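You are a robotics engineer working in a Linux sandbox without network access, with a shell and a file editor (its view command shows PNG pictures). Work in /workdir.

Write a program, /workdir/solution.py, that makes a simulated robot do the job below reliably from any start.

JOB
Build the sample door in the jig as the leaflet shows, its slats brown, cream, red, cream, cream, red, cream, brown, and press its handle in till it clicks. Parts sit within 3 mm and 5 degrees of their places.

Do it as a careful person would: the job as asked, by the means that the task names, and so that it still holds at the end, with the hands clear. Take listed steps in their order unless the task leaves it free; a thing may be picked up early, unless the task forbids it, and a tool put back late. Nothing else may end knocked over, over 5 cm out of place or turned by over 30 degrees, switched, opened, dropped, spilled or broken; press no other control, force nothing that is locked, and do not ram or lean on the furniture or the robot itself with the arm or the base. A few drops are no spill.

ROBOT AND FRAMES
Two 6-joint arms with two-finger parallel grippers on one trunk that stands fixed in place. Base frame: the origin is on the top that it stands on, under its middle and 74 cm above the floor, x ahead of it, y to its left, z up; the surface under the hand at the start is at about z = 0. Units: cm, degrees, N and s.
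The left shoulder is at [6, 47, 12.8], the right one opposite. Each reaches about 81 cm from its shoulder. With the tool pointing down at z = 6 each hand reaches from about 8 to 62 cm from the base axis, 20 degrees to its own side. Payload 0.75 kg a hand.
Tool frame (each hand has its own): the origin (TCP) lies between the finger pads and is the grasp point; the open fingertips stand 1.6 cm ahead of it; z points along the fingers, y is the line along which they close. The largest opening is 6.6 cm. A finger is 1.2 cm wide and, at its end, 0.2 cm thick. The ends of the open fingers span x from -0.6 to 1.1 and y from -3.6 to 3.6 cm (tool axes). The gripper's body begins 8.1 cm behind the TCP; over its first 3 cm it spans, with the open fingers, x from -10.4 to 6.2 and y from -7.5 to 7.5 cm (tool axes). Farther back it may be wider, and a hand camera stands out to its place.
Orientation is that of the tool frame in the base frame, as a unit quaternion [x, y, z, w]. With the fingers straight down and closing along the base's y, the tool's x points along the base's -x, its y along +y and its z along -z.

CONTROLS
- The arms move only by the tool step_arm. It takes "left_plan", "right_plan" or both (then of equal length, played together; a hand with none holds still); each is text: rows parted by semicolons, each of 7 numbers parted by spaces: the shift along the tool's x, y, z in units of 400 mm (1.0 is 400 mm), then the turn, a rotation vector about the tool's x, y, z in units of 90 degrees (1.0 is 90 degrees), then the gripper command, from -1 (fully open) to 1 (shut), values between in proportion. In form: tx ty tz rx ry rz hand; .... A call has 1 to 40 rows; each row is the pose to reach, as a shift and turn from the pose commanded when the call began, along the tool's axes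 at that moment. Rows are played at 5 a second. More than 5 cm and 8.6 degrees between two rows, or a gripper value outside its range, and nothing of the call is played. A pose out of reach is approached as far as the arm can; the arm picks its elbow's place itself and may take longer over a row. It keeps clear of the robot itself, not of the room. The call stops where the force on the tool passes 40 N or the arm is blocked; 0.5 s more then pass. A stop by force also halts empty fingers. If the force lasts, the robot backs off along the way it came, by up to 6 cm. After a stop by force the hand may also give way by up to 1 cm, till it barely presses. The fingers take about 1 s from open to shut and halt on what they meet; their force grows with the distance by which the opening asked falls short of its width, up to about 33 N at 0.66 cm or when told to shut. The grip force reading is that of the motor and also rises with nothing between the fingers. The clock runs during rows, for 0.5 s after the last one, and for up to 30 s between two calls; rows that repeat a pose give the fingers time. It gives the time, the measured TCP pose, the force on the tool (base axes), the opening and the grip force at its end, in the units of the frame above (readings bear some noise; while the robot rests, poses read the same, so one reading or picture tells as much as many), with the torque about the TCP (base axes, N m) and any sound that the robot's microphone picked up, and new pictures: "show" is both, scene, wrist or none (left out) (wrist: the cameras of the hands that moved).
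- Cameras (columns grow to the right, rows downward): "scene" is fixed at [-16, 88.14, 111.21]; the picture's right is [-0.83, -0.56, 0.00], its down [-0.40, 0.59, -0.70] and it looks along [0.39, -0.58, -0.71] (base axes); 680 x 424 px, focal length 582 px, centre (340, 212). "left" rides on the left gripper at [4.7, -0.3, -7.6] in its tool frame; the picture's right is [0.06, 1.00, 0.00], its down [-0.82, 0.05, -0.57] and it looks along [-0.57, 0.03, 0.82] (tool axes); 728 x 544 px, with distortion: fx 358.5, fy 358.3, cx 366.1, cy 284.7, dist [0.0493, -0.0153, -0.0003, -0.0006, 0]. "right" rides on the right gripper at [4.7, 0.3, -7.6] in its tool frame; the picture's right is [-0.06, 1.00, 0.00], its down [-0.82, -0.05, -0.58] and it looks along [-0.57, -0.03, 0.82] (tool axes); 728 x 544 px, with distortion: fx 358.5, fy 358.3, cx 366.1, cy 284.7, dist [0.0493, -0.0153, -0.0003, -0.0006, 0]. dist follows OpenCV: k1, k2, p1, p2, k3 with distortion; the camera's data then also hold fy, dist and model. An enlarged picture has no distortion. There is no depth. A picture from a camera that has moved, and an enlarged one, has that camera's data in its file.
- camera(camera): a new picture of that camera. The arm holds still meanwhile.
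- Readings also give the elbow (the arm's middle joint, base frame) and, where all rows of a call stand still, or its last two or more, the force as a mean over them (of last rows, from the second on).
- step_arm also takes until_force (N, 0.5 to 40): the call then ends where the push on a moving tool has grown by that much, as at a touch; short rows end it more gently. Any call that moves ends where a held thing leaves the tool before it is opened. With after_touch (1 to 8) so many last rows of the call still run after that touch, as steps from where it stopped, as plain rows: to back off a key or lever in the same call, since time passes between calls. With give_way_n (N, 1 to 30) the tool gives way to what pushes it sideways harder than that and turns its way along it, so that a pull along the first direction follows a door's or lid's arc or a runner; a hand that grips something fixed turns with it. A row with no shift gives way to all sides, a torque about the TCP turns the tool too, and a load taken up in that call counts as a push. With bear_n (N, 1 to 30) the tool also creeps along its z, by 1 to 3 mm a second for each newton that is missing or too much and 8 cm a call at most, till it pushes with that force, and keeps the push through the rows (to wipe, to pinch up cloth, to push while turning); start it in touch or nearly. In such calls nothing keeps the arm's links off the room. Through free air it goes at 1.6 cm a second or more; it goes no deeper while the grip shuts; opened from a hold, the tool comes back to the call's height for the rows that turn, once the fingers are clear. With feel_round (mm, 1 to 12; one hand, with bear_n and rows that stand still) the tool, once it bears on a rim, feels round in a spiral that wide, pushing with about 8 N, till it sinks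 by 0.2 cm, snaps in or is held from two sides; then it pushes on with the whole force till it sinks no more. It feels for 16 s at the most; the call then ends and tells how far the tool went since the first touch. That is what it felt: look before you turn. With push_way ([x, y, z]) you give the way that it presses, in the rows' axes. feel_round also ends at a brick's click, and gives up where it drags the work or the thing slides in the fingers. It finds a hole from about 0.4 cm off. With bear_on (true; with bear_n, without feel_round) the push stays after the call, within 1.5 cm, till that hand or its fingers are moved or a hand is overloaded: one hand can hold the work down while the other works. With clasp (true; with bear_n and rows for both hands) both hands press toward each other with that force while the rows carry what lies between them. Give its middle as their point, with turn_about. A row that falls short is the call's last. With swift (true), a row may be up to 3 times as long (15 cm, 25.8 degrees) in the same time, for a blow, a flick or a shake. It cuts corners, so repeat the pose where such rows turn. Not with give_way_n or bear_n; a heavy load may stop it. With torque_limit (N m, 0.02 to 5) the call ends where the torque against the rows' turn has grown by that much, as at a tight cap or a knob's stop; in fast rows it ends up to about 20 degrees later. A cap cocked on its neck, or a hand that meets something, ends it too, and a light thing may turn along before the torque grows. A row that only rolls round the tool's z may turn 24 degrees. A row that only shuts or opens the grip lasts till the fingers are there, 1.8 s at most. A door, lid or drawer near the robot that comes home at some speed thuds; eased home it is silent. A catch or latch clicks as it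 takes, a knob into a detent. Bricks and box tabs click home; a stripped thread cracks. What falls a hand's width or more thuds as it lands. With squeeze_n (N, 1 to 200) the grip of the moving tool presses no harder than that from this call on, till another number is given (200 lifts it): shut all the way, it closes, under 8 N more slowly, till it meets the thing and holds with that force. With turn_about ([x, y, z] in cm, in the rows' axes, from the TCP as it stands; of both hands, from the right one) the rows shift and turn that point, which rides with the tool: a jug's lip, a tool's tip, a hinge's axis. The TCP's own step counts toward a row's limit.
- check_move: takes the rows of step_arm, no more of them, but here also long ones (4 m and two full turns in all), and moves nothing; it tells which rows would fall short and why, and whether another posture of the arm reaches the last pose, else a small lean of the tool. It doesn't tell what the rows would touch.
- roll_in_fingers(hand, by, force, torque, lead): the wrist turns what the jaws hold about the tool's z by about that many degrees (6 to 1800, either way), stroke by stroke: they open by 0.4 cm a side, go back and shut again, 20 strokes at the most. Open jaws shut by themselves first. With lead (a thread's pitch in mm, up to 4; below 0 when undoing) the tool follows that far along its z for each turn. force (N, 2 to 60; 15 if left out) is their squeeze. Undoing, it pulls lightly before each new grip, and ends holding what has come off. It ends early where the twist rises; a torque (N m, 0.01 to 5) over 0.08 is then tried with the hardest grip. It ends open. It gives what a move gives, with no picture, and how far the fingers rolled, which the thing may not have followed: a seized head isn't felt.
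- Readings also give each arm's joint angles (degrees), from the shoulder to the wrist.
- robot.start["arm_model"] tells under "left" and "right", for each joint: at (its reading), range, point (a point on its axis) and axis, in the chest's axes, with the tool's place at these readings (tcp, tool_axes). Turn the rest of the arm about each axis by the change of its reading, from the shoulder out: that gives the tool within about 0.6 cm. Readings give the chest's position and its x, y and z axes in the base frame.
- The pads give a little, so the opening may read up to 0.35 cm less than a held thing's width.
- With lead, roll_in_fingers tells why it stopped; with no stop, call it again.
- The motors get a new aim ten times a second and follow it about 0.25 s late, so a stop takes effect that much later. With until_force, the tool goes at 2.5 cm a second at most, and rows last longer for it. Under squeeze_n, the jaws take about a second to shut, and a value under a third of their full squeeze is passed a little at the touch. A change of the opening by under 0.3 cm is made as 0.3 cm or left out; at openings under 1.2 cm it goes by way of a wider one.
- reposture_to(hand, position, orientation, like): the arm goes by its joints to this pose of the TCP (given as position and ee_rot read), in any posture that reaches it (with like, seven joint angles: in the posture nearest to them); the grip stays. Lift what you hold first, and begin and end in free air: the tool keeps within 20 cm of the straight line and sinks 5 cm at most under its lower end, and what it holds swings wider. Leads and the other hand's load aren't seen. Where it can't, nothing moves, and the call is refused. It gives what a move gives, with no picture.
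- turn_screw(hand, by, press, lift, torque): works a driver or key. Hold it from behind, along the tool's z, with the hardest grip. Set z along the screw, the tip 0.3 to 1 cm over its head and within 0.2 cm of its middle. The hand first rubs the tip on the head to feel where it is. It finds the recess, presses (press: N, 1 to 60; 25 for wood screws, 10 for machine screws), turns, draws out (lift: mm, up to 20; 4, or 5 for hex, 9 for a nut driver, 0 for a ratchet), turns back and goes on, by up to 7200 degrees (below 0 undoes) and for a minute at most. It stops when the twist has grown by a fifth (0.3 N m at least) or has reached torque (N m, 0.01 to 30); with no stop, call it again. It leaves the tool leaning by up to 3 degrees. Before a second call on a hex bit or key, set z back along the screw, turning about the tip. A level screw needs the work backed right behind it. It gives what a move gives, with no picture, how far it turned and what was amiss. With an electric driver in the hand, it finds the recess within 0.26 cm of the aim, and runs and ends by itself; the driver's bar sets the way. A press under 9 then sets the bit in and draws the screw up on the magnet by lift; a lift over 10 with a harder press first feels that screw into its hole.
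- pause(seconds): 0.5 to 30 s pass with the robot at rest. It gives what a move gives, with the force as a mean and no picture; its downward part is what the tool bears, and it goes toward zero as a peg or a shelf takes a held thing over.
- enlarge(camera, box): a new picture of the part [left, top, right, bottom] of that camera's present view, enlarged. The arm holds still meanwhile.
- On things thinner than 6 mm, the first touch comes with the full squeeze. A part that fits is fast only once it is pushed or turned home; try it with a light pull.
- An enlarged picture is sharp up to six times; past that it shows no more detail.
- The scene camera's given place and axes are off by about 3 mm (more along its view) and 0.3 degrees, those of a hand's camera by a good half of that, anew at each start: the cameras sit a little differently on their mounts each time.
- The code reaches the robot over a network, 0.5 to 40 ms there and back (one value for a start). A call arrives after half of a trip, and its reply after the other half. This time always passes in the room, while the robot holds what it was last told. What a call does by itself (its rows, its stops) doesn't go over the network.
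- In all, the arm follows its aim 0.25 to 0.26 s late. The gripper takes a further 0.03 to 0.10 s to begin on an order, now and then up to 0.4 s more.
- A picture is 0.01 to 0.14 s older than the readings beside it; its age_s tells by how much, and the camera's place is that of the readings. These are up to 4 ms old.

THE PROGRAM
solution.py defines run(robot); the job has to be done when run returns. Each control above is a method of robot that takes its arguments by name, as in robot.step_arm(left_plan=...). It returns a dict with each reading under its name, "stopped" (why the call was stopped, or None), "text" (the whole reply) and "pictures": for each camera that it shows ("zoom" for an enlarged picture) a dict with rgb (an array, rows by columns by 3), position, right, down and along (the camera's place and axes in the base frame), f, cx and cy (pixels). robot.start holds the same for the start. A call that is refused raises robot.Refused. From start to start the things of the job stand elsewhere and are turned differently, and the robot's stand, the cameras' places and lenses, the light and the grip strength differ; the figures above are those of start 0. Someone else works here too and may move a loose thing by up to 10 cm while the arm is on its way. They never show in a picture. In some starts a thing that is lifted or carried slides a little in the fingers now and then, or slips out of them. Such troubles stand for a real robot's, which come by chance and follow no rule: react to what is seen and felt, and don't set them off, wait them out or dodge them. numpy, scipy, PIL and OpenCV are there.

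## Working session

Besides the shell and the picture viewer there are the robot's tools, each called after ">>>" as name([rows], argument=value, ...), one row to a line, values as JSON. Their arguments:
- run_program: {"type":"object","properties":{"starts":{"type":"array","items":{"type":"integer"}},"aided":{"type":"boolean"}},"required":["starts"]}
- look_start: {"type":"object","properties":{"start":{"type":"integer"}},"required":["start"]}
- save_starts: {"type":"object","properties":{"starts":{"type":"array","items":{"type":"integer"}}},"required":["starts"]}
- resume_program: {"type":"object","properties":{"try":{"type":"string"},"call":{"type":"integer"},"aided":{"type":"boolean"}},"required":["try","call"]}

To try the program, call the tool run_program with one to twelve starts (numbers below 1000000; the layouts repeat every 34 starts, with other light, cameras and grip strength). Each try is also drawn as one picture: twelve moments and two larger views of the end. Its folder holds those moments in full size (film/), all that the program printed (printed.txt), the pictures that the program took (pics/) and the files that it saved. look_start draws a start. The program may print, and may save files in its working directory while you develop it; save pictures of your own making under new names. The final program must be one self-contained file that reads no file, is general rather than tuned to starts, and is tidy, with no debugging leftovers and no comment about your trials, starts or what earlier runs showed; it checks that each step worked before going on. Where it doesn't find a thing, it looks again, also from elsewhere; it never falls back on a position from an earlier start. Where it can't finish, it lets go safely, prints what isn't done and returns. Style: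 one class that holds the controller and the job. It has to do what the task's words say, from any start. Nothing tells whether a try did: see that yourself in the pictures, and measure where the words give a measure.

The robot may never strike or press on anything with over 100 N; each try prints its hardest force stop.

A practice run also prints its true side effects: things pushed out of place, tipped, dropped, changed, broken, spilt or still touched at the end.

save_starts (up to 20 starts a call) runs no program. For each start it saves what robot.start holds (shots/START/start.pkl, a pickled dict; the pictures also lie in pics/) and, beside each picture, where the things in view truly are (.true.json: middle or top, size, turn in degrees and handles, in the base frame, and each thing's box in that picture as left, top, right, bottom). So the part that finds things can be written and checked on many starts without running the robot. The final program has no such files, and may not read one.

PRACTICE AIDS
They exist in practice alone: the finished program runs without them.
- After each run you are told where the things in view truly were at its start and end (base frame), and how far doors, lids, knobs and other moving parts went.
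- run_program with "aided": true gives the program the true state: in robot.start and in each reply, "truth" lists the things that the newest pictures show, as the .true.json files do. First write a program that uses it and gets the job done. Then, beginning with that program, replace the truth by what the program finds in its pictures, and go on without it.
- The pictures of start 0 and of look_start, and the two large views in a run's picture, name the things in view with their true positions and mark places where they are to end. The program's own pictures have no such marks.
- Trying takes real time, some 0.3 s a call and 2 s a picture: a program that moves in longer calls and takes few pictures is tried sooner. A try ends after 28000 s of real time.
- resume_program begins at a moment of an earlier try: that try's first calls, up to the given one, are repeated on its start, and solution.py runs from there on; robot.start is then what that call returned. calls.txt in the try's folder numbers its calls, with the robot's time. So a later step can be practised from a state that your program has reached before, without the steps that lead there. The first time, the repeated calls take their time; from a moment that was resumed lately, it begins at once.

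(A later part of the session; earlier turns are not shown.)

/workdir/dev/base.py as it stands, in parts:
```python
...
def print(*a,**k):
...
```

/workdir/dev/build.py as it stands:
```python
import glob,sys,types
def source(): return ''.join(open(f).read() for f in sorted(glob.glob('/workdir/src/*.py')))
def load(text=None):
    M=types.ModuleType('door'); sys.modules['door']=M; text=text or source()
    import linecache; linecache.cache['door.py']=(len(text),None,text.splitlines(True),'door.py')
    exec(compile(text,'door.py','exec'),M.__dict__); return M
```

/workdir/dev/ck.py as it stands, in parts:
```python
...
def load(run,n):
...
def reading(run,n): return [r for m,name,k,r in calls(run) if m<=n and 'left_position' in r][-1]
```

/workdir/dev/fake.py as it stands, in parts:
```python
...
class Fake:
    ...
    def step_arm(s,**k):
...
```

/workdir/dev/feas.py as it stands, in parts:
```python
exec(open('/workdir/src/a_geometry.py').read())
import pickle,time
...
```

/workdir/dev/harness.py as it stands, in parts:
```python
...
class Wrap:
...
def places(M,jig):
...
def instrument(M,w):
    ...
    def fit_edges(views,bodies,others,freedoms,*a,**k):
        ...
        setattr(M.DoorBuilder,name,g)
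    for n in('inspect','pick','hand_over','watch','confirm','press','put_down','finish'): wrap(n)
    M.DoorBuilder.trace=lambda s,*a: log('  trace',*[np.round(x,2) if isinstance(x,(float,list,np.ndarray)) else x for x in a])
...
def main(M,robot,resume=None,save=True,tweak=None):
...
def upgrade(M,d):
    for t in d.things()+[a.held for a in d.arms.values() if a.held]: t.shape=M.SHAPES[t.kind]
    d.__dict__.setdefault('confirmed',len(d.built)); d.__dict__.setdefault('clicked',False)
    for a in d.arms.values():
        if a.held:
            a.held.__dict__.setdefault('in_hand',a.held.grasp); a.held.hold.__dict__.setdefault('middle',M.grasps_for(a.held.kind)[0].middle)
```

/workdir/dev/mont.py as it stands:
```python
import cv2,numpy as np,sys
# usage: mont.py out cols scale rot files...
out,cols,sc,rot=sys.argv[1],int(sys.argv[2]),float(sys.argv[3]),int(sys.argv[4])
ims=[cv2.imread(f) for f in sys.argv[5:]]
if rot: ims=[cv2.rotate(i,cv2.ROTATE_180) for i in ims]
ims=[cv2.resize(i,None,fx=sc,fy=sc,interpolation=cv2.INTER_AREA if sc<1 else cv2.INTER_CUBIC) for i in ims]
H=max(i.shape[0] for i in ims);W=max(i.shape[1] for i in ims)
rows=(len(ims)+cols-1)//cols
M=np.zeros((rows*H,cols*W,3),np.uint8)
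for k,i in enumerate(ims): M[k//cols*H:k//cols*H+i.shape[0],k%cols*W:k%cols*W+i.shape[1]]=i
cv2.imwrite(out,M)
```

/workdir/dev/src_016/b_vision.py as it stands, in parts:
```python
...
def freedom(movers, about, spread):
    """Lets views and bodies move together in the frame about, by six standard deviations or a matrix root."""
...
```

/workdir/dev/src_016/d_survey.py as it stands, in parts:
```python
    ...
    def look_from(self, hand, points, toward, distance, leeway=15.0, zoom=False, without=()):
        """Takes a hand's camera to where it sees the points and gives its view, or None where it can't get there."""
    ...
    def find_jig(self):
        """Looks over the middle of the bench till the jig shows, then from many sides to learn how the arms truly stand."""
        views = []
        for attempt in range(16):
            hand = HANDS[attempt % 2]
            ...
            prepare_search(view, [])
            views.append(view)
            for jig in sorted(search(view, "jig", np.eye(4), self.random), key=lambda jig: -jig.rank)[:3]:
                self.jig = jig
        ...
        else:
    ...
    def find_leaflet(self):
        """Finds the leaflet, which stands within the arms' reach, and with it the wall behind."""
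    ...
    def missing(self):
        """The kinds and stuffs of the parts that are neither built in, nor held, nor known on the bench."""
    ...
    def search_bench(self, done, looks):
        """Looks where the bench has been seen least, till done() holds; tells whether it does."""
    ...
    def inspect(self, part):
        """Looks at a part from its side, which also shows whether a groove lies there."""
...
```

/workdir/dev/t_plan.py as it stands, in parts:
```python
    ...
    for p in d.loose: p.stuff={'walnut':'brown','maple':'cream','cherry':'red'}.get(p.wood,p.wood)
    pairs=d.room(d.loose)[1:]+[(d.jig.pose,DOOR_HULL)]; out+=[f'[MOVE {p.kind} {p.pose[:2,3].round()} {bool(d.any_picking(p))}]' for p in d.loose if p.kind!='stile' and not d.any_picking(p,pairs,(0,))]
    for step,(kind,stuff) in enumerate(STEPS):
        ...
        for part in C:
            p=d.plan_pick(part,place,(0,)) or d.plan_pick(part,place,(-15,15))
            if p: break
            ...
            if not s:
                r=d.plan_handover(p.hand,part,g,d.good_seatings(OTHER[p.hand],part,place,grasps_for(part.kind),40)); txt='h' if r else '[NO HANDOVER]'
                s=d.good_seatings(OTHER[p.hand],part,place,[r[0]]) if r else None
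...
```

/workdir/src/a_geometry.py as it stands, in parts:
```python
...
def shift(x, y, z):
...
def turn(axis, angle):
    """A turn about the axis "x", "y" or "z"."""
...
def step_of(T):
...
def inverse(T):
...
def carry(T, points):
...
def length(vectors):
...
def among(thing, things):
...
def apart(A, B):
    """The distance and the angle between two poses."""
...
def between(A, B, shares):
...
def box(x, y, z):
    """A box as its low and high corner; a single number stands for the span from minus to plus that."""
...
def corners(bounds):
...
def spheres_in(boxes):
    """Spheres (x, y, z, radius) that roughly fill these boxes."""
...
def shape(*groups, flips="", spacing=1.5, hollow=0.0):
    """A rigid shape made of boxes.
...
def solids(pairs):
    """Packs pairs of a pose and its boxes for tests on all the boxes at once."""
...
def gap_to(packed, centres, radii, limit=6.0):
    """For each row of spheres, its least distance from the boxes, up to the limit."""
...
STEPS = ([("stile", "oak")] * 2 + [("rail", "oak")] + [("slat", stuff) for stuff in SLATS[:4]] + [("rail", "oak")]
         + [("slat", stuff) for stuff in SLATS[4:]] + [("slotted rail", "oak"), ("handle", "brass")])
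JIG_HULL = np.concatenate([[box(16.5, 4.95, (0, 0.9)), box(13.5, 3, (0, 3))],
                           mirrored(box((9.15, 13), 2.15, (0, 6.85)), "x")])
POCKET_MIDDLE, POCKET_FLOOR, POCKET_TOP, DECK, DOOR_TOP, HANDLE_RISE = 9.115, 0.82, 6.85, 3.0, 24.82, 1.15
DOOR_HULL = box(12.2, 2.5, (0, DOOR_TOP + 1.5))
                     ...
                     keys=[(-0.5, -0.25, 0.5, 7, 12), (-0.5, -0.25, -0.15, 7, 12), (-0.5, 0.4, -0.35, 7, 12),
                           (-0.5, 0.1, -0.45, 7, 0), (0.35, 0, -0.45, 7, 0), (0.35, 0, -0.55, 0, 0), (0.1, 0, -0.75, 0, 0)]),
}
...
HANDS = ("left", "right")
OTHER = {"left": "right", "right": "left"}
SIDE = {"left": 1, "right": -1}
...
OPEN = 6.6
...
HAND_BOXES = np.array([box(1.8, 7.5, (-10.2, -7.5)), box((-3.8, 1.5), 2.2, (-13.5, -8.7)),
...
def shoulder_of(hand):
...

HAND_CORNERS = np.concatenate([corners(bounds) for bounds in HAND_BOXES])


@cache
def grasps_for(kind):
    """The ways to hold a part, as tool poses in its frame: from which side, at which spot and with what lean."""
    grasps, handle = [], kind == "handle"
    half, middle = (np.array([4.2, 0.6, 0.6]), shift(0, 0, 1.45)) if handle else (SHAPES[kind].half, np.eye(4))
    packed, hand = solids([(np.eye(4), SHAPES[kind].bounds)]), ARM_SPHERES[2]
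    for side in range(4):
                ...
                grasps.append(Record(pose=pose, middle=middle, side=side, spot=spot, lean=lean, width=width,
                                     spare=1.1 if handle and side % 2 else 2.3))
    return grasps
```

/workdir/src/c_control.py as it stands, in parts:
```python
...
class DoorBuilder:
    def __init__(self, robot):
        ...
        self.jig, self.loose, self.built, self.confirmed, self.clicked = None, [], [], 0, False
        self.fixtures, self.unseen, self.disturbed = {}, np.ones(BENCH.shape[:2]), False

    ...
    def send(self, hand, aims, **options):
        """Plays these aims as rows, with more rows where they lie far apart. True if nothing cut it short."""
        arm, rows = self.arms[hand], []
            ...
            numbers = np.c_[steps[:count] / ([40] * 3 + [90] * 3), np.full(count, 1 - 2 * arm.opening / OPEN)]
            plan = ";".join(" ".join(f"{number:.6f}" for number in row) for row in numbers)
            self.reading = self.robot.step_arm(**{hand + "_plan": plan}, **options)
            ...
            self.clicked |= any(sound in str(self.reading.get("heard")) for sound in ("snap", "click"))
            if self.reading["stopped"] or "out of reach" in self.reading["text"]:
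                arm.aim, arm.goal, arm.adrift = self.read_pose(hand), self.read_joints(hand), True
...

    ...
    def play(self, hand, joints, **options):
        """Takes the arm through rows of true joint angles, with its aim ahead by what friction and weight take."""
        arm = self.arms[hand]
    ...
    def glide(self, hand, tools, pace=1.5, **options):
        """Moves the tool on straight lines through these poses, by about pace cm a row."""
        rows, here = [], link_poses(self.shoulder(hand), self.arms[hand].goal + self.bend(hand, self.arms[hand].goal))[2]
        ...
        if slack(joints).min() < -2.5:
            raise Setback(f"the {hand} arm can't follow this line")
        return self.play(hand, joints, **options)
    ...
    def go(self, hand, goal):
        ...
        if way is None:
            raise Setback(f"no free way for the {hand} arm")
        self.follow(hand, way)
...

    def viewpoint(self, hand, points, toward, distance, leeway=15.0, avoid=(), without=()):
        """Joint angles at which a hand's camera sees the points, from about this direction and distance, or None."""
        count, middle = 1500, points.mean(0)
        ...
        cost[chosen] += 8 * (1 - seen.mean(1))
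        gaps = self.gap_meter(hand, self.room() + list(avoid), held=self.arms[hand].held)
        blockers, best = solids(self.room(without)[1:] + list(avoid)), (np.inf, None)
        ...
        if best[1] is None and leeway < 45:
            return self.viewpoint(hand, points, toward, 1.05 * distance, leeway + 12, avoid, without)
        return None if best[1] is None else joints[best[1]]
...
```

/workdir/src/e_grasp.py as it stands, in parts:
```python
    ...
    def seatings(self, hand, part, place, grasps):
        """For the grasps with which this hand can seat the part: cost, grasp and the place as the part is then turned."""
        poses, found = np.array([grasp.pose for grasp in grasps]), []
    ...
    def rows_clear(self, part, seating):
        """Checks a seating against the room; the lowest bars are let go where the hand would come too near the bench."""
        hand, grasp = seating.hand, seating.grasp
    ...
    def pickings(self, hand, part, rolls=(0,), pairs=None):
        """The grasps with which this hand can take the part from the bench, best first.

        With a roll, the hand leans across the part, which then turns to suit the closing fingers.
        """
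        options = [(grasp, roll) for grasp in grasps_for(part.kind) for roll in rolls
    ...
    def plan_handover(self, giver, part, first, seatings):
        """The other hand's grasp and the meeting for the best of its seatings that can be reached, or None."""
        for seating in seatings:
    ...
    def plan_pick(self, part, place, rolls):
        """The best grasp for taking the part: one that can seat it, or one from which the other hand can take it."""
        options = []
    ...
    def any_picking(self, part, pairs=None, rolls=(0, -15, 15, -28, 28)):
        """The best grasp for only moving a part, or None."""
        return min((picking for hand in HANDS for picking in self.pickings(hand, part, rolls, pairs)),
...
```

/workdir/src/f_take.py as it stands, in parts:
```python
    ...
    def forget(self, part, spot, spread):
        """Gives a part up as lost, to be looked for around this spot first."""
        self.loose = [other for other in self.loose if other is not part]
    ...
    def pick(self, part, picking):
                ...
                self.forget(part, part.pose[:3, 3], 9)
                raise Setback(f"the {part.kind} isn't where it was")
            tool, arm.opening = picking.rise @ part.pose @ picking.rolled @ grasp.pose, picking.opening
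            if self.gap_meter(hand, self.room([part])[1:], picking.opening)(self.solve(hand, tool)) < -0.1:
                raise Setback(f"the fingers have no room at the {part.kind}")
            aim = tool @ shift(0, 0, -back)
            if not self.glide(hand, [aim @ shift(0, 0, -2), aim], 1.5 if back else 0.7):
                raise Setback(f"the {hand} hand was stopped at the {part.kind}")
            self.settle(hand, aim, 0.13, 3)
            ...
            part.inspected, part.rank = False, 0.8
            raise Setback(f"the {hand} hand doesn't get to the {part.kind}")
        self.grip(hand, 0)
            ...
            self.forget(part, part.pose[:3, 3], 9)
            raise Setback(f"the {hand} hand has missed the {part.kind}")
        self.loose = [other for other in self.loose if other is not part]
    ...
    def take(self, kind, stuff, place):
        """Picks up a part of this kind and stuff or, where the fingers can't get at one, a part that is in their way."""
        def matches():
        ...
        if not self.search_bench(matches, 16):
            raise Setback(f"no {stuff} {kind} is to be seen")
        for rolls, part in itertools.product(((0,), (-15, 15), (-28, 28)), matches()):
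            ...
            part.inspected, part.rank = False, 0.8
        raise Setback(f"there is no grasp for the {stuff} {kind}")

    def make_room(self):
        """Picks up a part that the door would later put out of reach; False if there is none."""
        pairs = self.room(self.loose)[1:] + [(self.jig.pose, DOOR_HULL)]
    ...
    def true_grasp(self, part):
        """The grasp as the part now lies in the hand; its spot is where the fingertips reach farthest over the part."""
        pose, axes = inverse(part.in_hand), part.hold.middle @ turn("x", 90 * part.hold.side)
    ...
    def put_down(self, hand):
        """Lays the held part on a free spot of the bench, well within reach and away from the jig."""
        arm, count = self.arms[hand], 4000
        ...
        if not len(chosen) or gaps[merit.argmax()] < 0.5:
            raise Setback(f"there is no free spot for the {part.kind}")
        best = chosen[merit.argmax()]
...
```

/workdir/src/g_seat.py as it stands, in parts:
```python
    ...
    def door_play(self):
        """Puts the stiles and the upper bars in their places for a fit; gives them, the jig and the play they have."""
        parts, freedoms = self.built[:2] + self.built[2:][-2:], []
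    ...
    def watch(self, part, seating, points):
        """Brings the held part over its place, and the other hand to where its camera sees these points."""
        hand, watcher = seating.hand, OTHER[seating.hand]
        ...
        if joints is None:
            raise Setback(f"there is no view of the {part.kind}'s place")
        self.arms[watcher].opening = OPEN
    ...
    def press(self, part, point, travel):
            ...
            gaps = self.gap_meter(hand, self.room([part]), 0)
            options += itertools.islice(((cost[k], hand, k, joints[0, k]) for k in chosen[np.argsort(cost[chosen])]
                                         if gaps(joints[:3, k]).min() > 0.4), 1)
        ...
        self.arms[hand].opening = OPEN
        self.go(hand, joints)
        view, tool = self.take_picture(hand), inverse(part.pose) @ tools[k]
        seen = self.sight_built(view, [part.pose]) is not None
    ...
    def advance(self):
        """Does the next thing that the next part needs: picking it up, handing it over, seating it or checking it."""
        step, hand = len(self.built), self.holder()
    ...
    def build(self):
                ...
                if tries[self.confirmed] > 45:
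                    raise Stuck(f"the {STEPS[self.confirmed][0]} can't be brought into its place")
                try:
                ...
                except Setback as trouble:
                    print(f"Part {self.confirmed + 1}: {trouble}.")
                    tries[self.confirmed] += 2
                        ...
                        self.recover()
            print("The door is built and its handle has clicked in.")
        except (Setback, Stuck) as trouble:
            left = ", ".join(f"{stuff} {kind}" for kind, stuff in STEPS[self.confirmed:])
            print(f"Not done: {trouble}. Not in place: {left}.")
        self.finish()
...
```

```bash
cd /workdir; cp -r src dev/src_020; python dev/edit.py <<'E'
@@ follow
    def glide(self, hand, tools, pace=1.5):
        """Moves the tool on straight lines through these poses, by about pace cm a row."""
        rows, here = [], link_poses(self.shoulder(hand), self.arms[hand].goal + self.bend(hand, self.arms[hand].goal))[2]
        for before, after in itertools.pairwise([here, *tools]):
            far, angle = apart(before, after)
            count = int(np.ceil(max(far, angle / 4, 0.01) / pace))
            rows += list(between(before, after, np.arange(1, count + 1) / count))
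        joints = self.solve(hand, np.array(rows))
        if slack(joints).min() < -2.5:
            raise Setback(f"the {hand} arm can't follow this line")
        if not self.arms[OTHER[hand]].held and self.gap_to_other(hand, joints) < min(1.2, self.gap_to_other(hand) - 0.1):
            self.step_aside(OTHER[hand])
        return self.play(hand, joints)

    def step_aside(self, hand):
        way = self.find_path(hand, PARKED[hand], 400)
        if way is None:
            raise Setback(f"the {hand} arm can't get out of the way")
        self.follow(hand, way)

    def go(self, hand, goal, then=()):
        """Moves an arm to these joint angles; the other makes way for that, and for the rows that then follow."""
        other = OTHER[hand]
        crowded = self.gap_to_other(hand, np.vstack([goal, *then])) < (0.3 if self.arms[other].held else 2)
        way = None if crowded else self.find_path(hand, goal)
        if way is None and not self.arms[other].held:
            with suppress(Setback):
                self.step_aside(other)
        if way is None and self.gap_to_other(hand, goal) > 0.3:
            way = self.find_path(hand, goal, 500)
        if way is None:
            raise Setback(f"no free way for the {hand} arm")
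        self.follow(hand, way)
@@ gap_meter
    def gap_to_other(self, hand, joints=None):
        """How near an arm and its load come to the other arm, now or in these rows of joint angles."""
        gaps = self.gap_meter(hand, self.other_arm(hand), held=self.arms[hand].held)
        return gaps(self.joints(hand) if joints is None else joints).min()
@@
    def send(self, hand, aims):
        """Plays these aims as rows, with more rows where they lie far apart. True if nothing cut it short."""
        arm, rows = self.arms[hand], []
        for before, after in itertools.pairwise([arm.aim, *aims]):
            far, angle = apart(before, after)
            count = 1 + int(max(far / 4.8, angle / 8.2))
            rows += list(between(before, after, np.arange(1, count + 1) / count))
        while rows:
            steps = step_of(inverse(arm.aim) @ np.array(rows[:40]))
            count = np.argmax(np.r_[length(steps[:, 3:]), 180] > 150)
            numbers = np.c_[steps[:count] / ([40] * 3 + [90] * 3), np.full(count, 1 - 2 * arm.opening / OPEN)]
            plan = ";".join(" ".join(f"{number:.6f}" for number in row) for row in numbers)
            self.reading = self.robot.step_arm(**{hand + "_plan": plan})
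            arm.aim, rows = rows[count - 1], rows[count:]
            self.clicked |= any(sound in str(self.reading.get("heard")) for sound in ("snap", "click"))
            if self.reading["stopped"] or "out of reach" in self.reading["text"]:
                arm.aim, arm.goal, arm.adrift = self.read_pose(hand), self.read_joints(hand), True
                return False
        return True

    def play(self, hand, joints):
        """Takes the arm through rows of true joint angles, with its aim ahead by what friction and weight take."""
        arm = self.arms[hand]
        read = joints - self.bend(hand, joints - self.bend(hand, joints))
        aims = read + arm.trim - SAG * gravity_load(read)
        for row, aim in zip(read, aims):
            arm.way, arm.goal = np.clip(arm.way + (row - arm.goal) / 0.06, -1, 1), row
            aim += FRICTION * arm.way
        return self.send(hand, link_poses(shoulder_of(hand), aims)[2])

    def seatings(self, hand, part, place, grasps):
        """For the grasps with which this hand can seat the part: cost, grasp and the place as the part is then turned."""
        poses, margins, found = np.array([grasp.pose for grasp in grasps]), np.array([grasp.margin for grasp in grasps]), []
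        for flip in part.shape.flips:
            route = self.seat_route(part, place @ flip)
            tools = route[:, None] @ poses
            joints = self.solve(hand, tools)
            room = slack(joints).min(0)
            local = (inverse(self.jig.pose) @ tools[0])[:, :3]
            fits = ((room > 3 + 3 * margins) & (abs(np.diff(joints, axis=0)).max((0, 2)) < 7 - margins)
                    & (local[:, 2, 2] < 0.35 - 0.1 * margins))
            if part.kind not in ("stile", "handle"):
                fits &= abs(local[:, 2, 1]) > 0.9
            for k in np.nonzero(fits)[0]:
                grasp = grasps[k]
                off = abs((route[-1] @ grasp.pose)[2, 3] - 11) / 2.5 if part.kind == "stile" else abs(grasp.spot) / 1.5
                found.append(Record(cost=off + abs(grasp.lean) / 40 + 20 / room[k], hand=hand, grasp=grasp,
                                    place=place @ flip, route=route, joints=joints[:, k]))
        return sorted(found, key=lambda seating: seating.cost)

    def rows_clear(self, part, seating):
        """Checks a seating against the room; the lowest bars are let go where the hand would come too near the bench."""
        hand, grasp, margin = seating.hand, seating.grasp, 0.3 * seating.grasp.margin
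        meter = self.gap_meter(hand, self.room([part]), grasp.width)
        clear = meter(seating.joints) > 0.1 + margin / 2
        if clear[0]:
            leaving = self.solve(hand, np.array(self.retreat(part, seating.route @ grasp.pose)))
            clear &= self.gap_meter(hand, self.room([part] + self.built), grasp.width)(seating.joints) > 0.6 + margin
        count = np.argmin(np.r_[clear, False])
        while count and (meter(leaving[:, count - 1]).min() < 0.35 + margin or slack(leaving[:, count - 1]).min() < 5 * margin - 1):
            count -= 1
        if count == 0:
            return False
        height = seating.route[count - 1, 2, 3]
        fall = height - seating.route[-1, 2, 3]
        seating.route, seating.joints, seating.cost = seating.route[:count], seating.joints[:count], seating.cost + fall / 1.5
        balanced = abs(grasp.spot) < (0.7 if part.kind == "rail" else 1.6)
        return fall < 0.1 or (part.kind not in ("stile", "handle") and height < 13 and balanced)

    def good_seatings(self, hand, part, place, grasps, count=12):
        options = (seating for seating in self.seatings(hand, part, place, grasps) if self.rows_clear(part, seating))
        return sorted(itertools.islice(options, count), key=lambda seating: seating.cost) if grasps else []

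    def pickings(self, hand, part, twists=TWISTS[0], pairs=None):
        """The grasps with which this hand can take the part from the bench, best first.

        With a twist, the hand leans across the part or stands askew to it, and the part turns to suit the closing fingers.
        """
        options = [(grasp, *twist) for grasp in grasps_for(part.kind) for twist in twists
                   if (part.pose @ turn("x", 90 * grasp.side))[2, 2] > 0.8]
        if not options:
            return []
        (grasps, rolls, skews), pairs = map(np.array, zip(*options)), pairs or self.room([part])[1:]
        axes = grasps[0].middle @ turn("x", 90 * grasps[0].side) @ shift([grasp.spot for grasp in grasps], 0, 0)
        twisted = axes @ turn("z", skews) @ turn("x", rolls) @ inverse(axes)
        rises = shift(0, 0, 0.5 * (grasps[0].width + 1.1) * abs(np.sin(np.radians(rolls))))
        tools = rises @ part.pose @ twisted @ np.array([grasp.pose for grasp in grasps])
        back = np.array([0, 1.5, 4, 9])[:, None]
        joints = self.solve(hand, np.concatenate([tools @ shift(0, 0, -back), [shift(0, 0, 7) @ tools]]))
        room, found, body = slack(joints).min(0), [], spheres_in(part.shape.bounds[None])
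        meter, packed = cache(lambda opening: self.gap_meter(hand, pairs, opening)), solids(pairs)
        high = (carry(tools, HAND_CORNERS)[..., 2].min(1) > 1.2) & (carry(tools, corners(finger_boxes(0)[0]))[..., 2].min(1) > -0.15)
        for k in np.nonzero(high & (room > 3) & (abs(np.diff(joints[:4], axis=0)).max((0, 2)) < 30))[0]:
            grasp = grasps[k]
            if skews[k] and gap_to(packed, carry(between(part.pose, part.pose @ twisted[k], (0.5, 1)), body[:, :3]), body[:, 3]).min() < 0:
                continue
            openings = [OPEN] if skews[k] else grasp.width + np.array([1.1] if rolls[k] else [1.1, grasp.spare])
            gap, opening = max(((min(meter(opening)(joints[:, k]).min(), 0.8), opening) for opening in openings),
                               key=lambda option: option[0] + 0.2 * option[1])
            if gap > 0.1:
                cost = (abs(grasp.lean) / 25 + (abs(rolls[k]) + abs(skews[k])) / 8 + 15 / room[k] + 0.5 / gap
                        + length((joints[3, k] - PARKED[hand]) * JOINT_WEIGHT) / 150)
                found.append(Record(cost=cost, hand=hand, grasp=grasp, opening=opening, joints=joints[:, k],
                                    twisted=twisted[k], rise=rises[k]))
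        return sorted(found, key=lambda picking: picking.cost)

    def plan_handover(self, giver, part, first, place):
        """The other hand's grasp and the meeting for the best of its seatings that can be reached, or None."""
        taker = OTHER[giver]
        seatings = (seating for seating in self.seatings(taker, part, place, grasps_for(part.kind))
                    if self.hands_fit(first, seating.grasp) > 0.6 + 0.3 * first.margin and self.rows_clear(part, seating))
        for seating in sorted(itertools.islice(seatings, 10), key=lambda seating: seating.cost):
            meeting = self.meeting(giver, part, first, seating.grasp, seating.joints[0])
            if meeting:
                return seating.grasp, meeting
        return None

    def plan_pick(self, part, place, twists):
        """The best grasp for taking the part: one that can seat it, or one from which the other hand can take it."""
        options = []
        for hand in HANDS:
            pickings = self.pickings(hand, part, twists)
            if not pickings:
                continue
            for seating in self.good_seatings(hand, part, place, [picking.grasp for picking in pickings], 8):
                picking = next(picking for picking in pickings if picking.grasp is seating.grasp)
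                options.append((picking.cost + seating.cost, picking, True))
            onward = self.good_seatings(OTHER[hand], part, place, grasps_for(part.kind), 40)
            for picking in pickings[:60]:
                seating = next((s for s in onward if self.hands_fit(picking.grasp, s.grasp) > 0.9), None)
                if seating:
                    options.append((picking.cost + seating.cost + 3 + abs(picking.grasp.spot) / 4, picking, False))
        for _, picking, direct in sorted(options, key=lambda option: option[0])[:12]:
            if direct or self.plan_handover(picking.hand, part, picking.grasp, place):
                return picking
        return None

    def any_picking(self, part, pairs=None, choices=TWISTS):
        """The best grasp for only moving a part, or None."""
        for twists in choices:
            pickings = [picking for hand in HANDS for picking in self.pickings(hand, part, twists, pairs)]
            if pickings:
                return min(pickings, key=lambda picking: picking.cost + abs(picking.grasp.spot) / 3)
        return None

    def forget(self, part, spot, spread):
        """Gives a part up as lost, to be looked for around this spot first."""
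        self.loose = [other for other in self.loose if other is not part]
        self.unseen = 0.04 + np.exp(-0.5 * (length(BENCH[..., :2] - spot[:2]) / spread) ** 2)
        self.disturbed, self.surveyed = True, False

    def pick(self, part, picking):
        hand, grasp, arm = picking.hand, picking.grasp, self.arms[picking.hand]
        arm.opening = OPEN
        self.go(hand, picking.joints[3], picking.joints)
        for back, leeway in ((2.5, 0.6), (0, 0.15)):
            if not self.sight_loose(hand, part, leeway):
                self.forget(part, part.pose[:3, 3], 9)
                raise Setback(f"the {part.kind} isn't where it was")
            tool, arm.opening = picking.rise @ part.pose @ picking.twisted @ grasp.pose, picking.opening
            if self.gap_meter(hand, self.room([part])[1:], picking.opening)(self.solve(hand, tool)) < -0.1:
                raise Setback(f"the fingers have no room at the {part.kind}")
            aim = tool @ shift(0, 0, -back)
            if not self.glide(hand, [aim @ shift(0, 0, -2), aim], 1.5 if back else 0.7):
                raise Setback(f"the {hand} hand was stopped at the {part.kind}")
            if not self.settle(hand, aim, 0.13, 4) and not back:
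                part.inspected, part.rank = False, 0.8
                raise Setback(f"the {hand} hand doesn't get to the {part.kind}")
        self.grip(hand, 0)
        if not self.holds(hand, grasp):
            self.grip(hand, picking.opening)
            self.forget(part, part.pose[:3, 3], 9)
            raise Setback(f"the {hand} hand has missed the {part.kind}")
        self.loose = [other for other in self.loose if other is not part]
        self.note_hold(hand, part, grasp, part.pose @ picking.twisted)
        self.glide(hand, [shift(0, 0, 1.5) @ tool, shift(0, 0, 7) @ tool], 1.2)
        self.check_hold(hand)

    def take(self, kind, stuff, place):
        """Picks up a part of this kind and stuff or, where the fingers can't get at one, a part that is in their way."""
        def matches():
            return sorted((part for part in self.loose if (part.kind, part.stuff) == (kind, stuff)), key=lambda p: -p.rank)

        if not self.search_bench(matches, 16):
            raise Setback(f"no {stuff} {kind} is to be seen")
        for twists, part in itertools.product(TWISTS[:3], matches()):
            if not part.inspected and (kind == "stile" or part.rank < 1.1):
                return self.inspect(part)
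            picking = self.plan_pick(part, place, twists)
            if picking:
                return self.pick(part, picking)
        for part in matches():
            near = sorted(self.loose, key=lambda other: length(other.pose[:3, 3] - part.pose[:3, 3]))
            for other in near[:5]:
                picking = self.any_picking(part, self.room([part, other])[1:]) and self.any_picking(other)
                if picking:
                    return self.pick(other, picking)
        for part in matches():
            part.inspected, part.rank = False, 0.8
        raise Setback(f"there is no grasp for the {stuff} {kind}")

    def make_room(self):
        """Picks up a part that the door would later put out of reach; False if there is none."""
        pairs = self.room(self.loose)[1:] + [(self.jig.pose, DOOR_HULL)]
        for part in self.loose:
            if part.kind != "stile" and not self.any_picking(part, pairs, TWISTS[:1]):
                if not part.inspected and part.rank < 1.1:
                    self.inspect(part)
                    return True
                picking = self.any_picking(part)
                if picking:
                    self.pick(part, picking)
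                    return True
        return False

    def true_grasp(self, part):
        """The grasp as the part now lies in the hand; its spot is where the fingertips reach farthest over the part."""
        pose, axes = inverse(part.in_hand), part.hold.middle @ turn("x", 90 * part.hold.side)
        tips = carry(inverse(axes) @ pose, [(0.1, 0, 1.6), (1.1, 0, 1.6)])
        spot = np.interp(tips[0, 2] - tips[1, 2], (-0.2, 0.2), tips[:, 0])
        return Record(**{**vars(part.hold), "pose": pose, "spot": spot, "margin": 0})

    def put_down(self, hand):
        """Lays the held part on a free spot of the bench, well within reach and away from the jig."""
        arm, count = self.arms[hand], 4000
        part = arm.held
        height = 0.67 if part.kind == "handle" and part.hold.side % 2 else part.shape.half[2 - part.hold.side % 2]
        x, y, heading = self.random.uniform((14, -44, 0), (48, 44, 360), (count, 3)).T
        poses = shift(x, y, height + 0.1) @ turn("z", heading) @ turn("x", -90 * part.hold.side)
        joints = self.solve(hand, shift(0, 0, np.array([0, 7]))[:, None] @ poses @ inverse(part.in_hand))
        chosen = np.nonzero(slack(joints).min(0) > 6)[0][:800]
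        if not len(chosen):
            raise Setback(f"the {part.kind} can't be laid down as it is held")
        gaps = self.gap_meter(hand, self.room()[1:], part.hold.width + 2, part)(joints[0, chosen])
        from_jig = gap_to(solids([(self.jig.pose, JIG_HULL)]), poses[chosen, None, :3, 3], np.zeros(1), 14)
        reach = length(poses[chosen, :2, 3] - shoulder_of(hand)[:2, 3])
        merit = 2 * np.minimum(gaps, 3) + from_jig / 4 - abs(reach - 36) / 10 + self.random.uniform(0, 1, len(chosen))
        if gaps[merit.argmax()] < 0.5:
            raise Setback(f"there is no free spot for the {part.kind}")
        best = chosen[merit.argmax()]
        self.go(hand, joints[1, best], joints[:, best])
        self.sight_held(hand, 1.0)
        tool = poses[best] @ inverse(part.in_hand)
        if not self.glide(hand, [tool], 0.8) or self.tool(hand)[2, 3] > tool[2, 3] + 0.6:
            self.glide(hand, [shift(0, 0, 7) @ tool])
            raise Setback(f"something lies where the {part.kind} was to be laid down")
        self.grip(hand, part.hold.width + 0.7 * part.hold.spare)
        part.pose, part.rank, part.inspected, arm.held = shift(0, 0, -0.1) @ poses[best], 1.2, True, None
        self.loose.append(part)
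        self.glide(hand, [self.tool(hand) @ shift(0, 0, -7)])

    def survey(self):
        self.find_jig()
        self.find_leaflet()
        self.search_bench(lambda: not self.missing() and "stand" in self.fixtures, 24)
        self.surveyed = True

    def door_play(self, scale=1.0):
        """Puts the stiles and the upper bars in their places for a fit; gives them, the jig and the play they have."""
        parts, freedoms = self.built[:2] + self.built[2:][-2:], []
        for part in parts:
            part.pose = part.place
            if part.kind == "stile":
                about, play = (*part.place[:2, 3], POCKET_FLOOR), [0.03, 0.04, 0.05, 0.4 * scale, 0.4 * scale, 1]
            else:
                about, play = part.place[:3, 3], [0.1 * scale, 0.12 * scale, 0.03, 1, 0.1, 0.5]
            freedoms.append(freedom([part], self.door_axes(about), play))
        return [self.jig, *parts], freedoms

    def watch(self, part, seating, points):
        """Brings the held part over its place, and the other hand to where its camera sees these points."""
        hand, watcher = seating.hand, OTHER[seating.hand]
        side, rows = np.array([0, SIDE[watcher], 0]), [0, len(seating.joints) // 2, -1]
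        toward, distance = 0.7 * side + (0, 0, 0.75), 26
        if part.kind == "stile":
            toward, distance = side + (0, 0, 0.8), 24
        elif part.kind == "handle":
            toward, distance = 0.7 * side + (-0.35, 0, 0.6), 20
        avoid = [pair for joints in seating.joints[rows] for pair in self.arm_boxes(hand, joints, seating.grasp.width)]
        swept = [(pose, part.shape.bounds) for pose in seating.route[rows]]
        joints = self.viewpoint(watcher, points, toward, distance, avoid=avoid, glass=swept, without=self.built + [self.jig])
        if joints is None:
            raise Setback(f"there is no view of the {part.kind}'s place")
        self.arms[watcher].opening = OPEN
        with suppress(Setback):
            self.go(watcher, joints)
        self.go(hand, self.solve(hand, seating.route[0] @ inverse(part.grasp)))
        if abs(self.joints(watcher) - joints).max() > 4:
            self.go(watcher, joints)

    def advance(self):
        """Does the next thing that the next part needs: picking it up, handing it over, seating it or checking it."""
        step, hand = len(self.built), self.holder()
        if self.confirmed < step:
            return self.confirm()
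        place = self.place_for(step)
        if hand is None and not self.surveyed:
            self.search_bench(lambda: not self.missing(), 10)
            self.surveyed = True
        if hand is None:
            return self.make_room() or self.take(*STEPS[step], place)
        part = self.arms[hand].held
        self.sight_held(hand, 1.0)
        if (part.kind, part.stuff) != STEPS[step]:
            return self.put_down(hand)
        seatings = self.good_seatings(hand, part, place, [self.true_grasp(part)])
        if seatings:
            return self.seat(part, seatings[0])
        plan = self.plan_handover(hand, part, self.true_grasp(part), place)
        return self.hand_over(hand, *plan) if plan else self.put_down(hand)

    def build(self):
        tries = Counter()
        try:
            self.survey()
            while self.confirmed < len(STEPS):
                tries[self.confirmed] += 1
                if tries[self.confirmed] > 45:
                    raise Stuck(f"the {STEPS[self.confirmed][0]} can't be brought into its place")
                try:
                    self.advance()
                except Setback as trouble:
                    print(f"Part {self.confirmed + 1}: {trouble}.")
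                    tries[self.confirmed] += 2
                    with suppress(Setback):
                        self.recover()
            print("The door is built and its handle has clicked in.")
            self.square()
        except (Setback, Stuck) as trouble:
            left = ", ".join(f"{stuff} {kind}" for kind, stuff in STEPS[self.confirmed:])
            print(f"Not done: {trouble}." + (f" Not in place: {left}." if left else ""))
        self.finish()
@@ confirm
    def sight_door(self, views):
        """Fits the door and its jig in these views; gives how far the stiles' tops and the top bars are off their places."""
        bodies, freedoms = self.door_play(1.5)
        others = [other for other in self.things() if not among(other, bodies)]
        if views:
            fit_edges(views, bodies, others, [*map(self.camera_freedom, views), *freedoms])
        if not views or self.jig.shown < 40 or min(body.found for body in bodies[:3]) < 0.65:
            raise Setback("the door isn't made out in its jig")
        tops = [np.r_[part.place[:2, 3], DOOR_TOP - 2] for part in bodies[1:]]
        return np.array([carry(part.pose @ inverse(part.place), [top])[0] - top for part, top in zip(bodies[1:], tops)]) * (1, 1, 0)

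    def straighten(self, number):
        """Takes a leaning stile by its top and sets it upright, which takes the bars along."""
        stile = self.built[number]
        grasps = [grasp for grasp in grasps_for("stile") if grasp.side == 2 and abs(grasp.spot) == 8]
        seatings = [seating for hand in HANDS for seating in self.good_seatings(hand, stile, stile.place, grasps, 3)]
        if not seatings:
            raise Setback("no hand gets at the leaning stile")
        seating = min(seatings, key=lambda seating: seating.cost)
        hand, grasp, tool = seating.hand, seating.grasp, seating.place @ seating.grasp.pose
        self.go(hand, self.solve(hand, tool @ shift(0, 0, -7)), [seating.joints[-1]])
        views = [self.take_picture(hand), self.take_picture(OTHER[hand])]
        self.sight_door(views)
        tool = self.camera_pose(hand, views[0].read) @ inverse(views[0].pose) @ tool
        self.arms[hand].opening = grasp.width + grasp.spare
        try:
            if not self.glide(hand, [tool @ shift(0, 0, -4), tool], 0.9) or not self.settle(hand, tool):
                raise Setback(f"the {hand} hand doesn't get to the leaning stile")
            self.grip(hand, 0)
            for _ in range(5):
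                off = self.sight_door([self.take_picture(eye) for eye in HANDS])[number]
                self.trace("straighten", off, self.tool(hand)[:3, 3])
                if length(off) < 0.08:
                    break
                self.settle(hand, shift(*-0.9 * off) @ self.tool(hand), 0.05, 3)
        finally:
            self.grip(hand, grasp.width + grasp.spare)
            self.glide(hand, [tool @ shift(0, 0, -7)])

    def square(self):
        """Measures how upright the door stands, since the jig leaves its top some play, and sets it right."""
        points = carry(self.jig.pose, corners(box(12, 2, (3, DOOR_TOP))))
        for _ in range(6):
            try:
                views = [self.look_from(hand, points, (-1, 0.7 * SIDE[hand], 0.7), 33, without=self.built + [self.jig])
                         for hand in HANDS]
                offs = self.sight_door([view for view in views if view])
                self.trace("door", offs[:, :2].ravel())
                offs = length(offs)
                if offs.max() < 0.19:
                    print(f"The top of the door is within {10 * offs.max():.1f} mm of its place.")
                    return
                self.straighten(offs[:2].argmax())
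            except Setback as trouble:
                print(f"Squaring the door: {trouble}.")
        raise Stuck("the door isn't seen to stand upright")
E
python - <<'E'
import re
def sub(f,a,b,n=1):
    s=open(f).read(); assert s.count(a)>=1,(f,a); open(f,'w').write(s.replace(a,b) if n==0 else s.replace(a,b,n))
A,C='src/a_geometry.py','src/c_control.py'
sub(A,"spare=1.1 if handle and side % 2 else 2.3))","spare=1.1 if handle and side % 2 else 2.3, margin=1))")
sub(A,'''    """The ways to hold a part, as tool poses in its frame: from which side, at which spot and with what lean."""''','''    """The ways to hold a part, as tool poses in its frame: from which side, at which spot and with what lean.

    Plans made with these keep a margin, since a part never comes to lie in the hand quite as planned.
    """''')
sub(A,"HAND_CORNERS = np.concatenate([corners(bounds) for bounds in HAND_BOXES])","""HAND_CORNERS = np.concatenate([corners(bounds) for bounds in HAND_BOXES])
# The roll and skew of the hand against a part that it picks up, in the order in which they are tried.
TWISTS = [[(0, 0)], [(-15, 0), (15, 0)], [(-28, 0), (28, 0)], [(0, -20), (0, 20)], [(0, -38), (0, 38)],
          list(itertools.product((-20, 20), (-35, 35)))]""")
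sub(A,"(0.35, 0, -0.55, 0, 0), (0.1, 0, -0.75, 0, 0)]","(0.35, 0, -0.55, 0, 0), (-0.05, 0, -0.75, 0, 0)]")
sub(C,"self.fixtures, self.unseen, self.disturbed = {}, np.ones(BENCH.shape[:2]), False","self.fixtures, self.unseen, self.disturbed, self.surveyed = {}, np.ones(BENCH.shape[:2]), False, False")
sub(C,'''avoid=(), without=()):
        """Joint angles at which a hand's camera sees the points, from about this direction and distance, or None."""''','''avoid=(), glass=(), without=()):
        """Joint angles at which a hand's camera sees the points, from about this direction and distance, or None.

        The boxes in avoid are kept clear of and looked past; those in glass and the things in without are only kept clear of.
        """''')
sub(C,"self.room() + list(avoid), held","self.room() + [*avoid, *glass], held")
sub(C,"leeway + 12, avoid, without)","leeway + 12, avoid, glass, without)")
sub('src/d_survey.py',"        views = []\n","")
sub('src/d_survey.py',"            views.append(view)\n","")
sub('src/g_seat.py',"""k, joints[0, k]) for k in""","""k, joints[:3, k]) for k in""")
sub('src/g_seat.py',"""        self.go(hand, joints)
        view, tool =""","""        self.go(hand, joints[0], joints)
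        view, tool =""")
sub('dev/harness.py',"d.__dict__.setdefault('clicked',False)","d.__dict__.setdefault('clicked',False); d.__dict__.setdefault('surveyed',True)")
sub('dev/harness.py',"'put_down','finish')","'put_down','finish','straighten','square','step_aside')")
sub('dev/harness.py',"a.held.hold.__dict__.setdefault('middle'","a.held.hold.__dict__.setdefault('margin',1); a.held.hold.__dict__.setdefault('middle'")
sub('dev/t_plan.py',"d.any_picking(p,pairs,(0,))","d.any_picking(p,pairs,TWISTS[:1])")
sub('dev/t_plan.py',"d.plan_pick(part,place,(0,)) or d.plan_pick(part,place,(-15,15))","d.plan_pick(part,place,TWISTS[0]) or d.plan_pick(part,place,TWISTS[1])")
sub('dev/t_plan.py',"d.good_seatings(OTHER[p.hand],part,place,grasps_for(part.kind),40))","place)")
E
cd dev; python t_plan.py 020_start35 020_start39 020_start34 020_start37 2>&1 | tail -12
```

```text
35 [ 41. -10.] [MOVE slat [ 60. -12.] True] rd rd lh(5) lh(3) lh lh lh rh rh lh lh lh rh rd3 10s
39 [40.  0.] [MOVE slat [56.  7.] True] rd rd lh(5) lh(3) lh lh lh rh lh lh lh lh rh rd3 10s
34 [41. -5.] [MOVE handle [35. -1.] True] rd rd rh(6) lh(3) lh lh lh rh lh lh lh lh rh rd3 9s
37 [ 36. -11.] rd rd lh(5) lh(3) lh rh lh rh lh lh lh lh rh rd3 11s
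```

```bash
cd /workdir; grep -c "def square\|def straighten\|def sight_door\|def step_aside\|def gap_to_other" src/*.py; cat > solution.py <<'E'
import sys; sys.path.insert(0,'/workdir/dev')
from harness import *
M=build.load()
def run(robot): main(M,robot,resume=('020_start34',625))
E
```

```text
src/a_geometry.py:0
src/b_vision.py:0
src/c_control.py:2
src/d_survey.py:0
src/e_grasp.py:0
src/f_take.py:0
src/g_seat.py:3
```

>>> resume_program(try="020_start34", call=625)

```text
start 34: the program ran to its end; ended at 992 s after 32 calls; force stops 0; side effects: none; picture: runs/021_start34/film.png
truly, at the start (base frame, cm): grooved oak stile middle [41.5, -35.9, 1.0], turned -82.0 degrees; grooved oak stile middle [35.7, -47.1, 1.0], turned -95.0 degrees; plain oak rail middle [42.1, -25.4, 1.5], turned 175.0 degrees; walnut slat middle [49.4, 27.2, 0.8], turned -76.0 degrees; maple slat middle [4.9, 15.2, 0.8], turned -134.0 degrees; cherry slat middle [49.8, 8.2, 0.8], turned 127.0 degrees; maple slat middle [31.6, 27.1, 0.8], turned -105.0 degrees; plain oak rail middle [12.6, -27.8, 1.5], turned -124.0 degrees; maple slat middle [55.1, 26.0, 0.8], turned -90.0 degrees; cherry slat middle [22.0, 23.9, 0.8], turned -75.0 degrees; maple slat middle [18.0, 3.1, 0.8], turned -16.0 degrees; walnut slat middle [39.0, 21.7, 0.8], turned -107.0 degrees; slotted oak rail middle [58.3, -9.8, 1.5], turned -90.0 degrees; brass carrying handle middle [34.6, -0.9, 0.8], turned -88.0 degrees; leaflet middle [67.4, 28.0, 13.3], turned -90.0 degrees
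truly, at the end (base frame, cm): grooved oak stile middle [41.0, -14.1, 12.8], turned -90.0 degrees; grooved oak stile middle [40.9, 4.2, 12.8], turned 90.0 degrees; plain oak rail middle [41.0, -5.0, 4.5], turned 90.0 degrees; walnut slat middle [40.9, -5.0, 20.9], turned 90.0 degrees; maple slat middle [41.0, -5.0, 8.4], turned -90.0 degrees; cherry slat middle [41.0, -5.0, 10.0], turned 90.0 degrees; maple slat middle [40.9, -5.0, 19.3], turned 90.0 degrees; plain oak rail middle [41.0, -5.0, 13.9], turned 90.0 degrees; maple slat middle [41.0, -5.0, 16.2], turned 90.0 degrees; cherry slat middle [40.9, -5.0, 17.7], turned -90.0 degrees; maple slat middle [41.0, -5.0, 11.6], turned 90.0 degrees; walnut slat middle [41.0, -5.0, 6.8], turned -90.0 degrees; slotted oak rail middle [40.9, -4.7, 23.2], turned -90.0 degrees; brass carrying handle middle [40.9, -4.7, 25.9], turned 89.0 degrees
The door is built and its handle has clicked in.
Squaring the door: no hand gets at the leaning stile.
The top of the door is within 1.9 mm of its place.
```

```bash
cd /workdir; tail -16 runs/021_start34/dev.txt | cut -c1-260; ls runs/021_start34/fits; python dev/mont.py /tmp/m.jpg 1 1 0 $(ls runs/021_start34/fits/*.jpg | tail -2)
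```

```text
  note ['heard: snap']
  trace press 4.0 19.2 0.27 True
  fit 3 call 646 66:0.97 0:0.00 19:1.00 16:1.00 5:1.00 44:0.95 | [ 0.03  0.06 -0.04 -0.57 -0.37  0.07] [-0.25  0.21 -0.05  0.12 -0.15  0.12] [-0.   -0.   -0.01 -0.06  0.27 -0.34] 0.1s
  heights [-0.06 -0.01]
PRINT The door is built and its handle has clicked in.
square [] call 646 t 970.1 real 42
  fit 4 call 650 203:0.77 90:0.96 68:0.99 43:0.93 56:0.84 | [ 0.09  0.09 -0.07  0.11  0.06 -0.11] [-0.09  0.05  0.02  0.1   0.    0.24] [-0.01 -0.01  0.06 -0.08  0.55 -0.94] 0.2s
  trace door [-0.02  0.2   0.03 -0.06  0.01  0.24 -0.1   0.17]
straighten [] call 650 t 978.4 real 48
PRINT Squaring the door: no hand gets at the leaning stile.
step_aside ['left'] call 652 t 981.1 real 51
  fit 5 call 655 135:0.76 77:0.97 83:0.96 43:0.91 11:1.00 | [ 0.01  0.01  0.01 -0.12  0.19  0.17] [-0.14  0.   -0.01  0.12 -0.02  0.23] [-0.03 -0.01  0.05 -0.14  0.47 -1.31] 0.2s
  trace door [-0.04  0.15 -0.01 -0.1  -0.05 -0.16 -0.06  0.18]
PRINT The top of the door is within 1.9 mm of its place.
finish [] call 655 t 986.7 real 56
end 991.7 59
001.jpg
002.jpg
003.jpg
004.jpg
004.pkl
005.jpg
005.pkl
```

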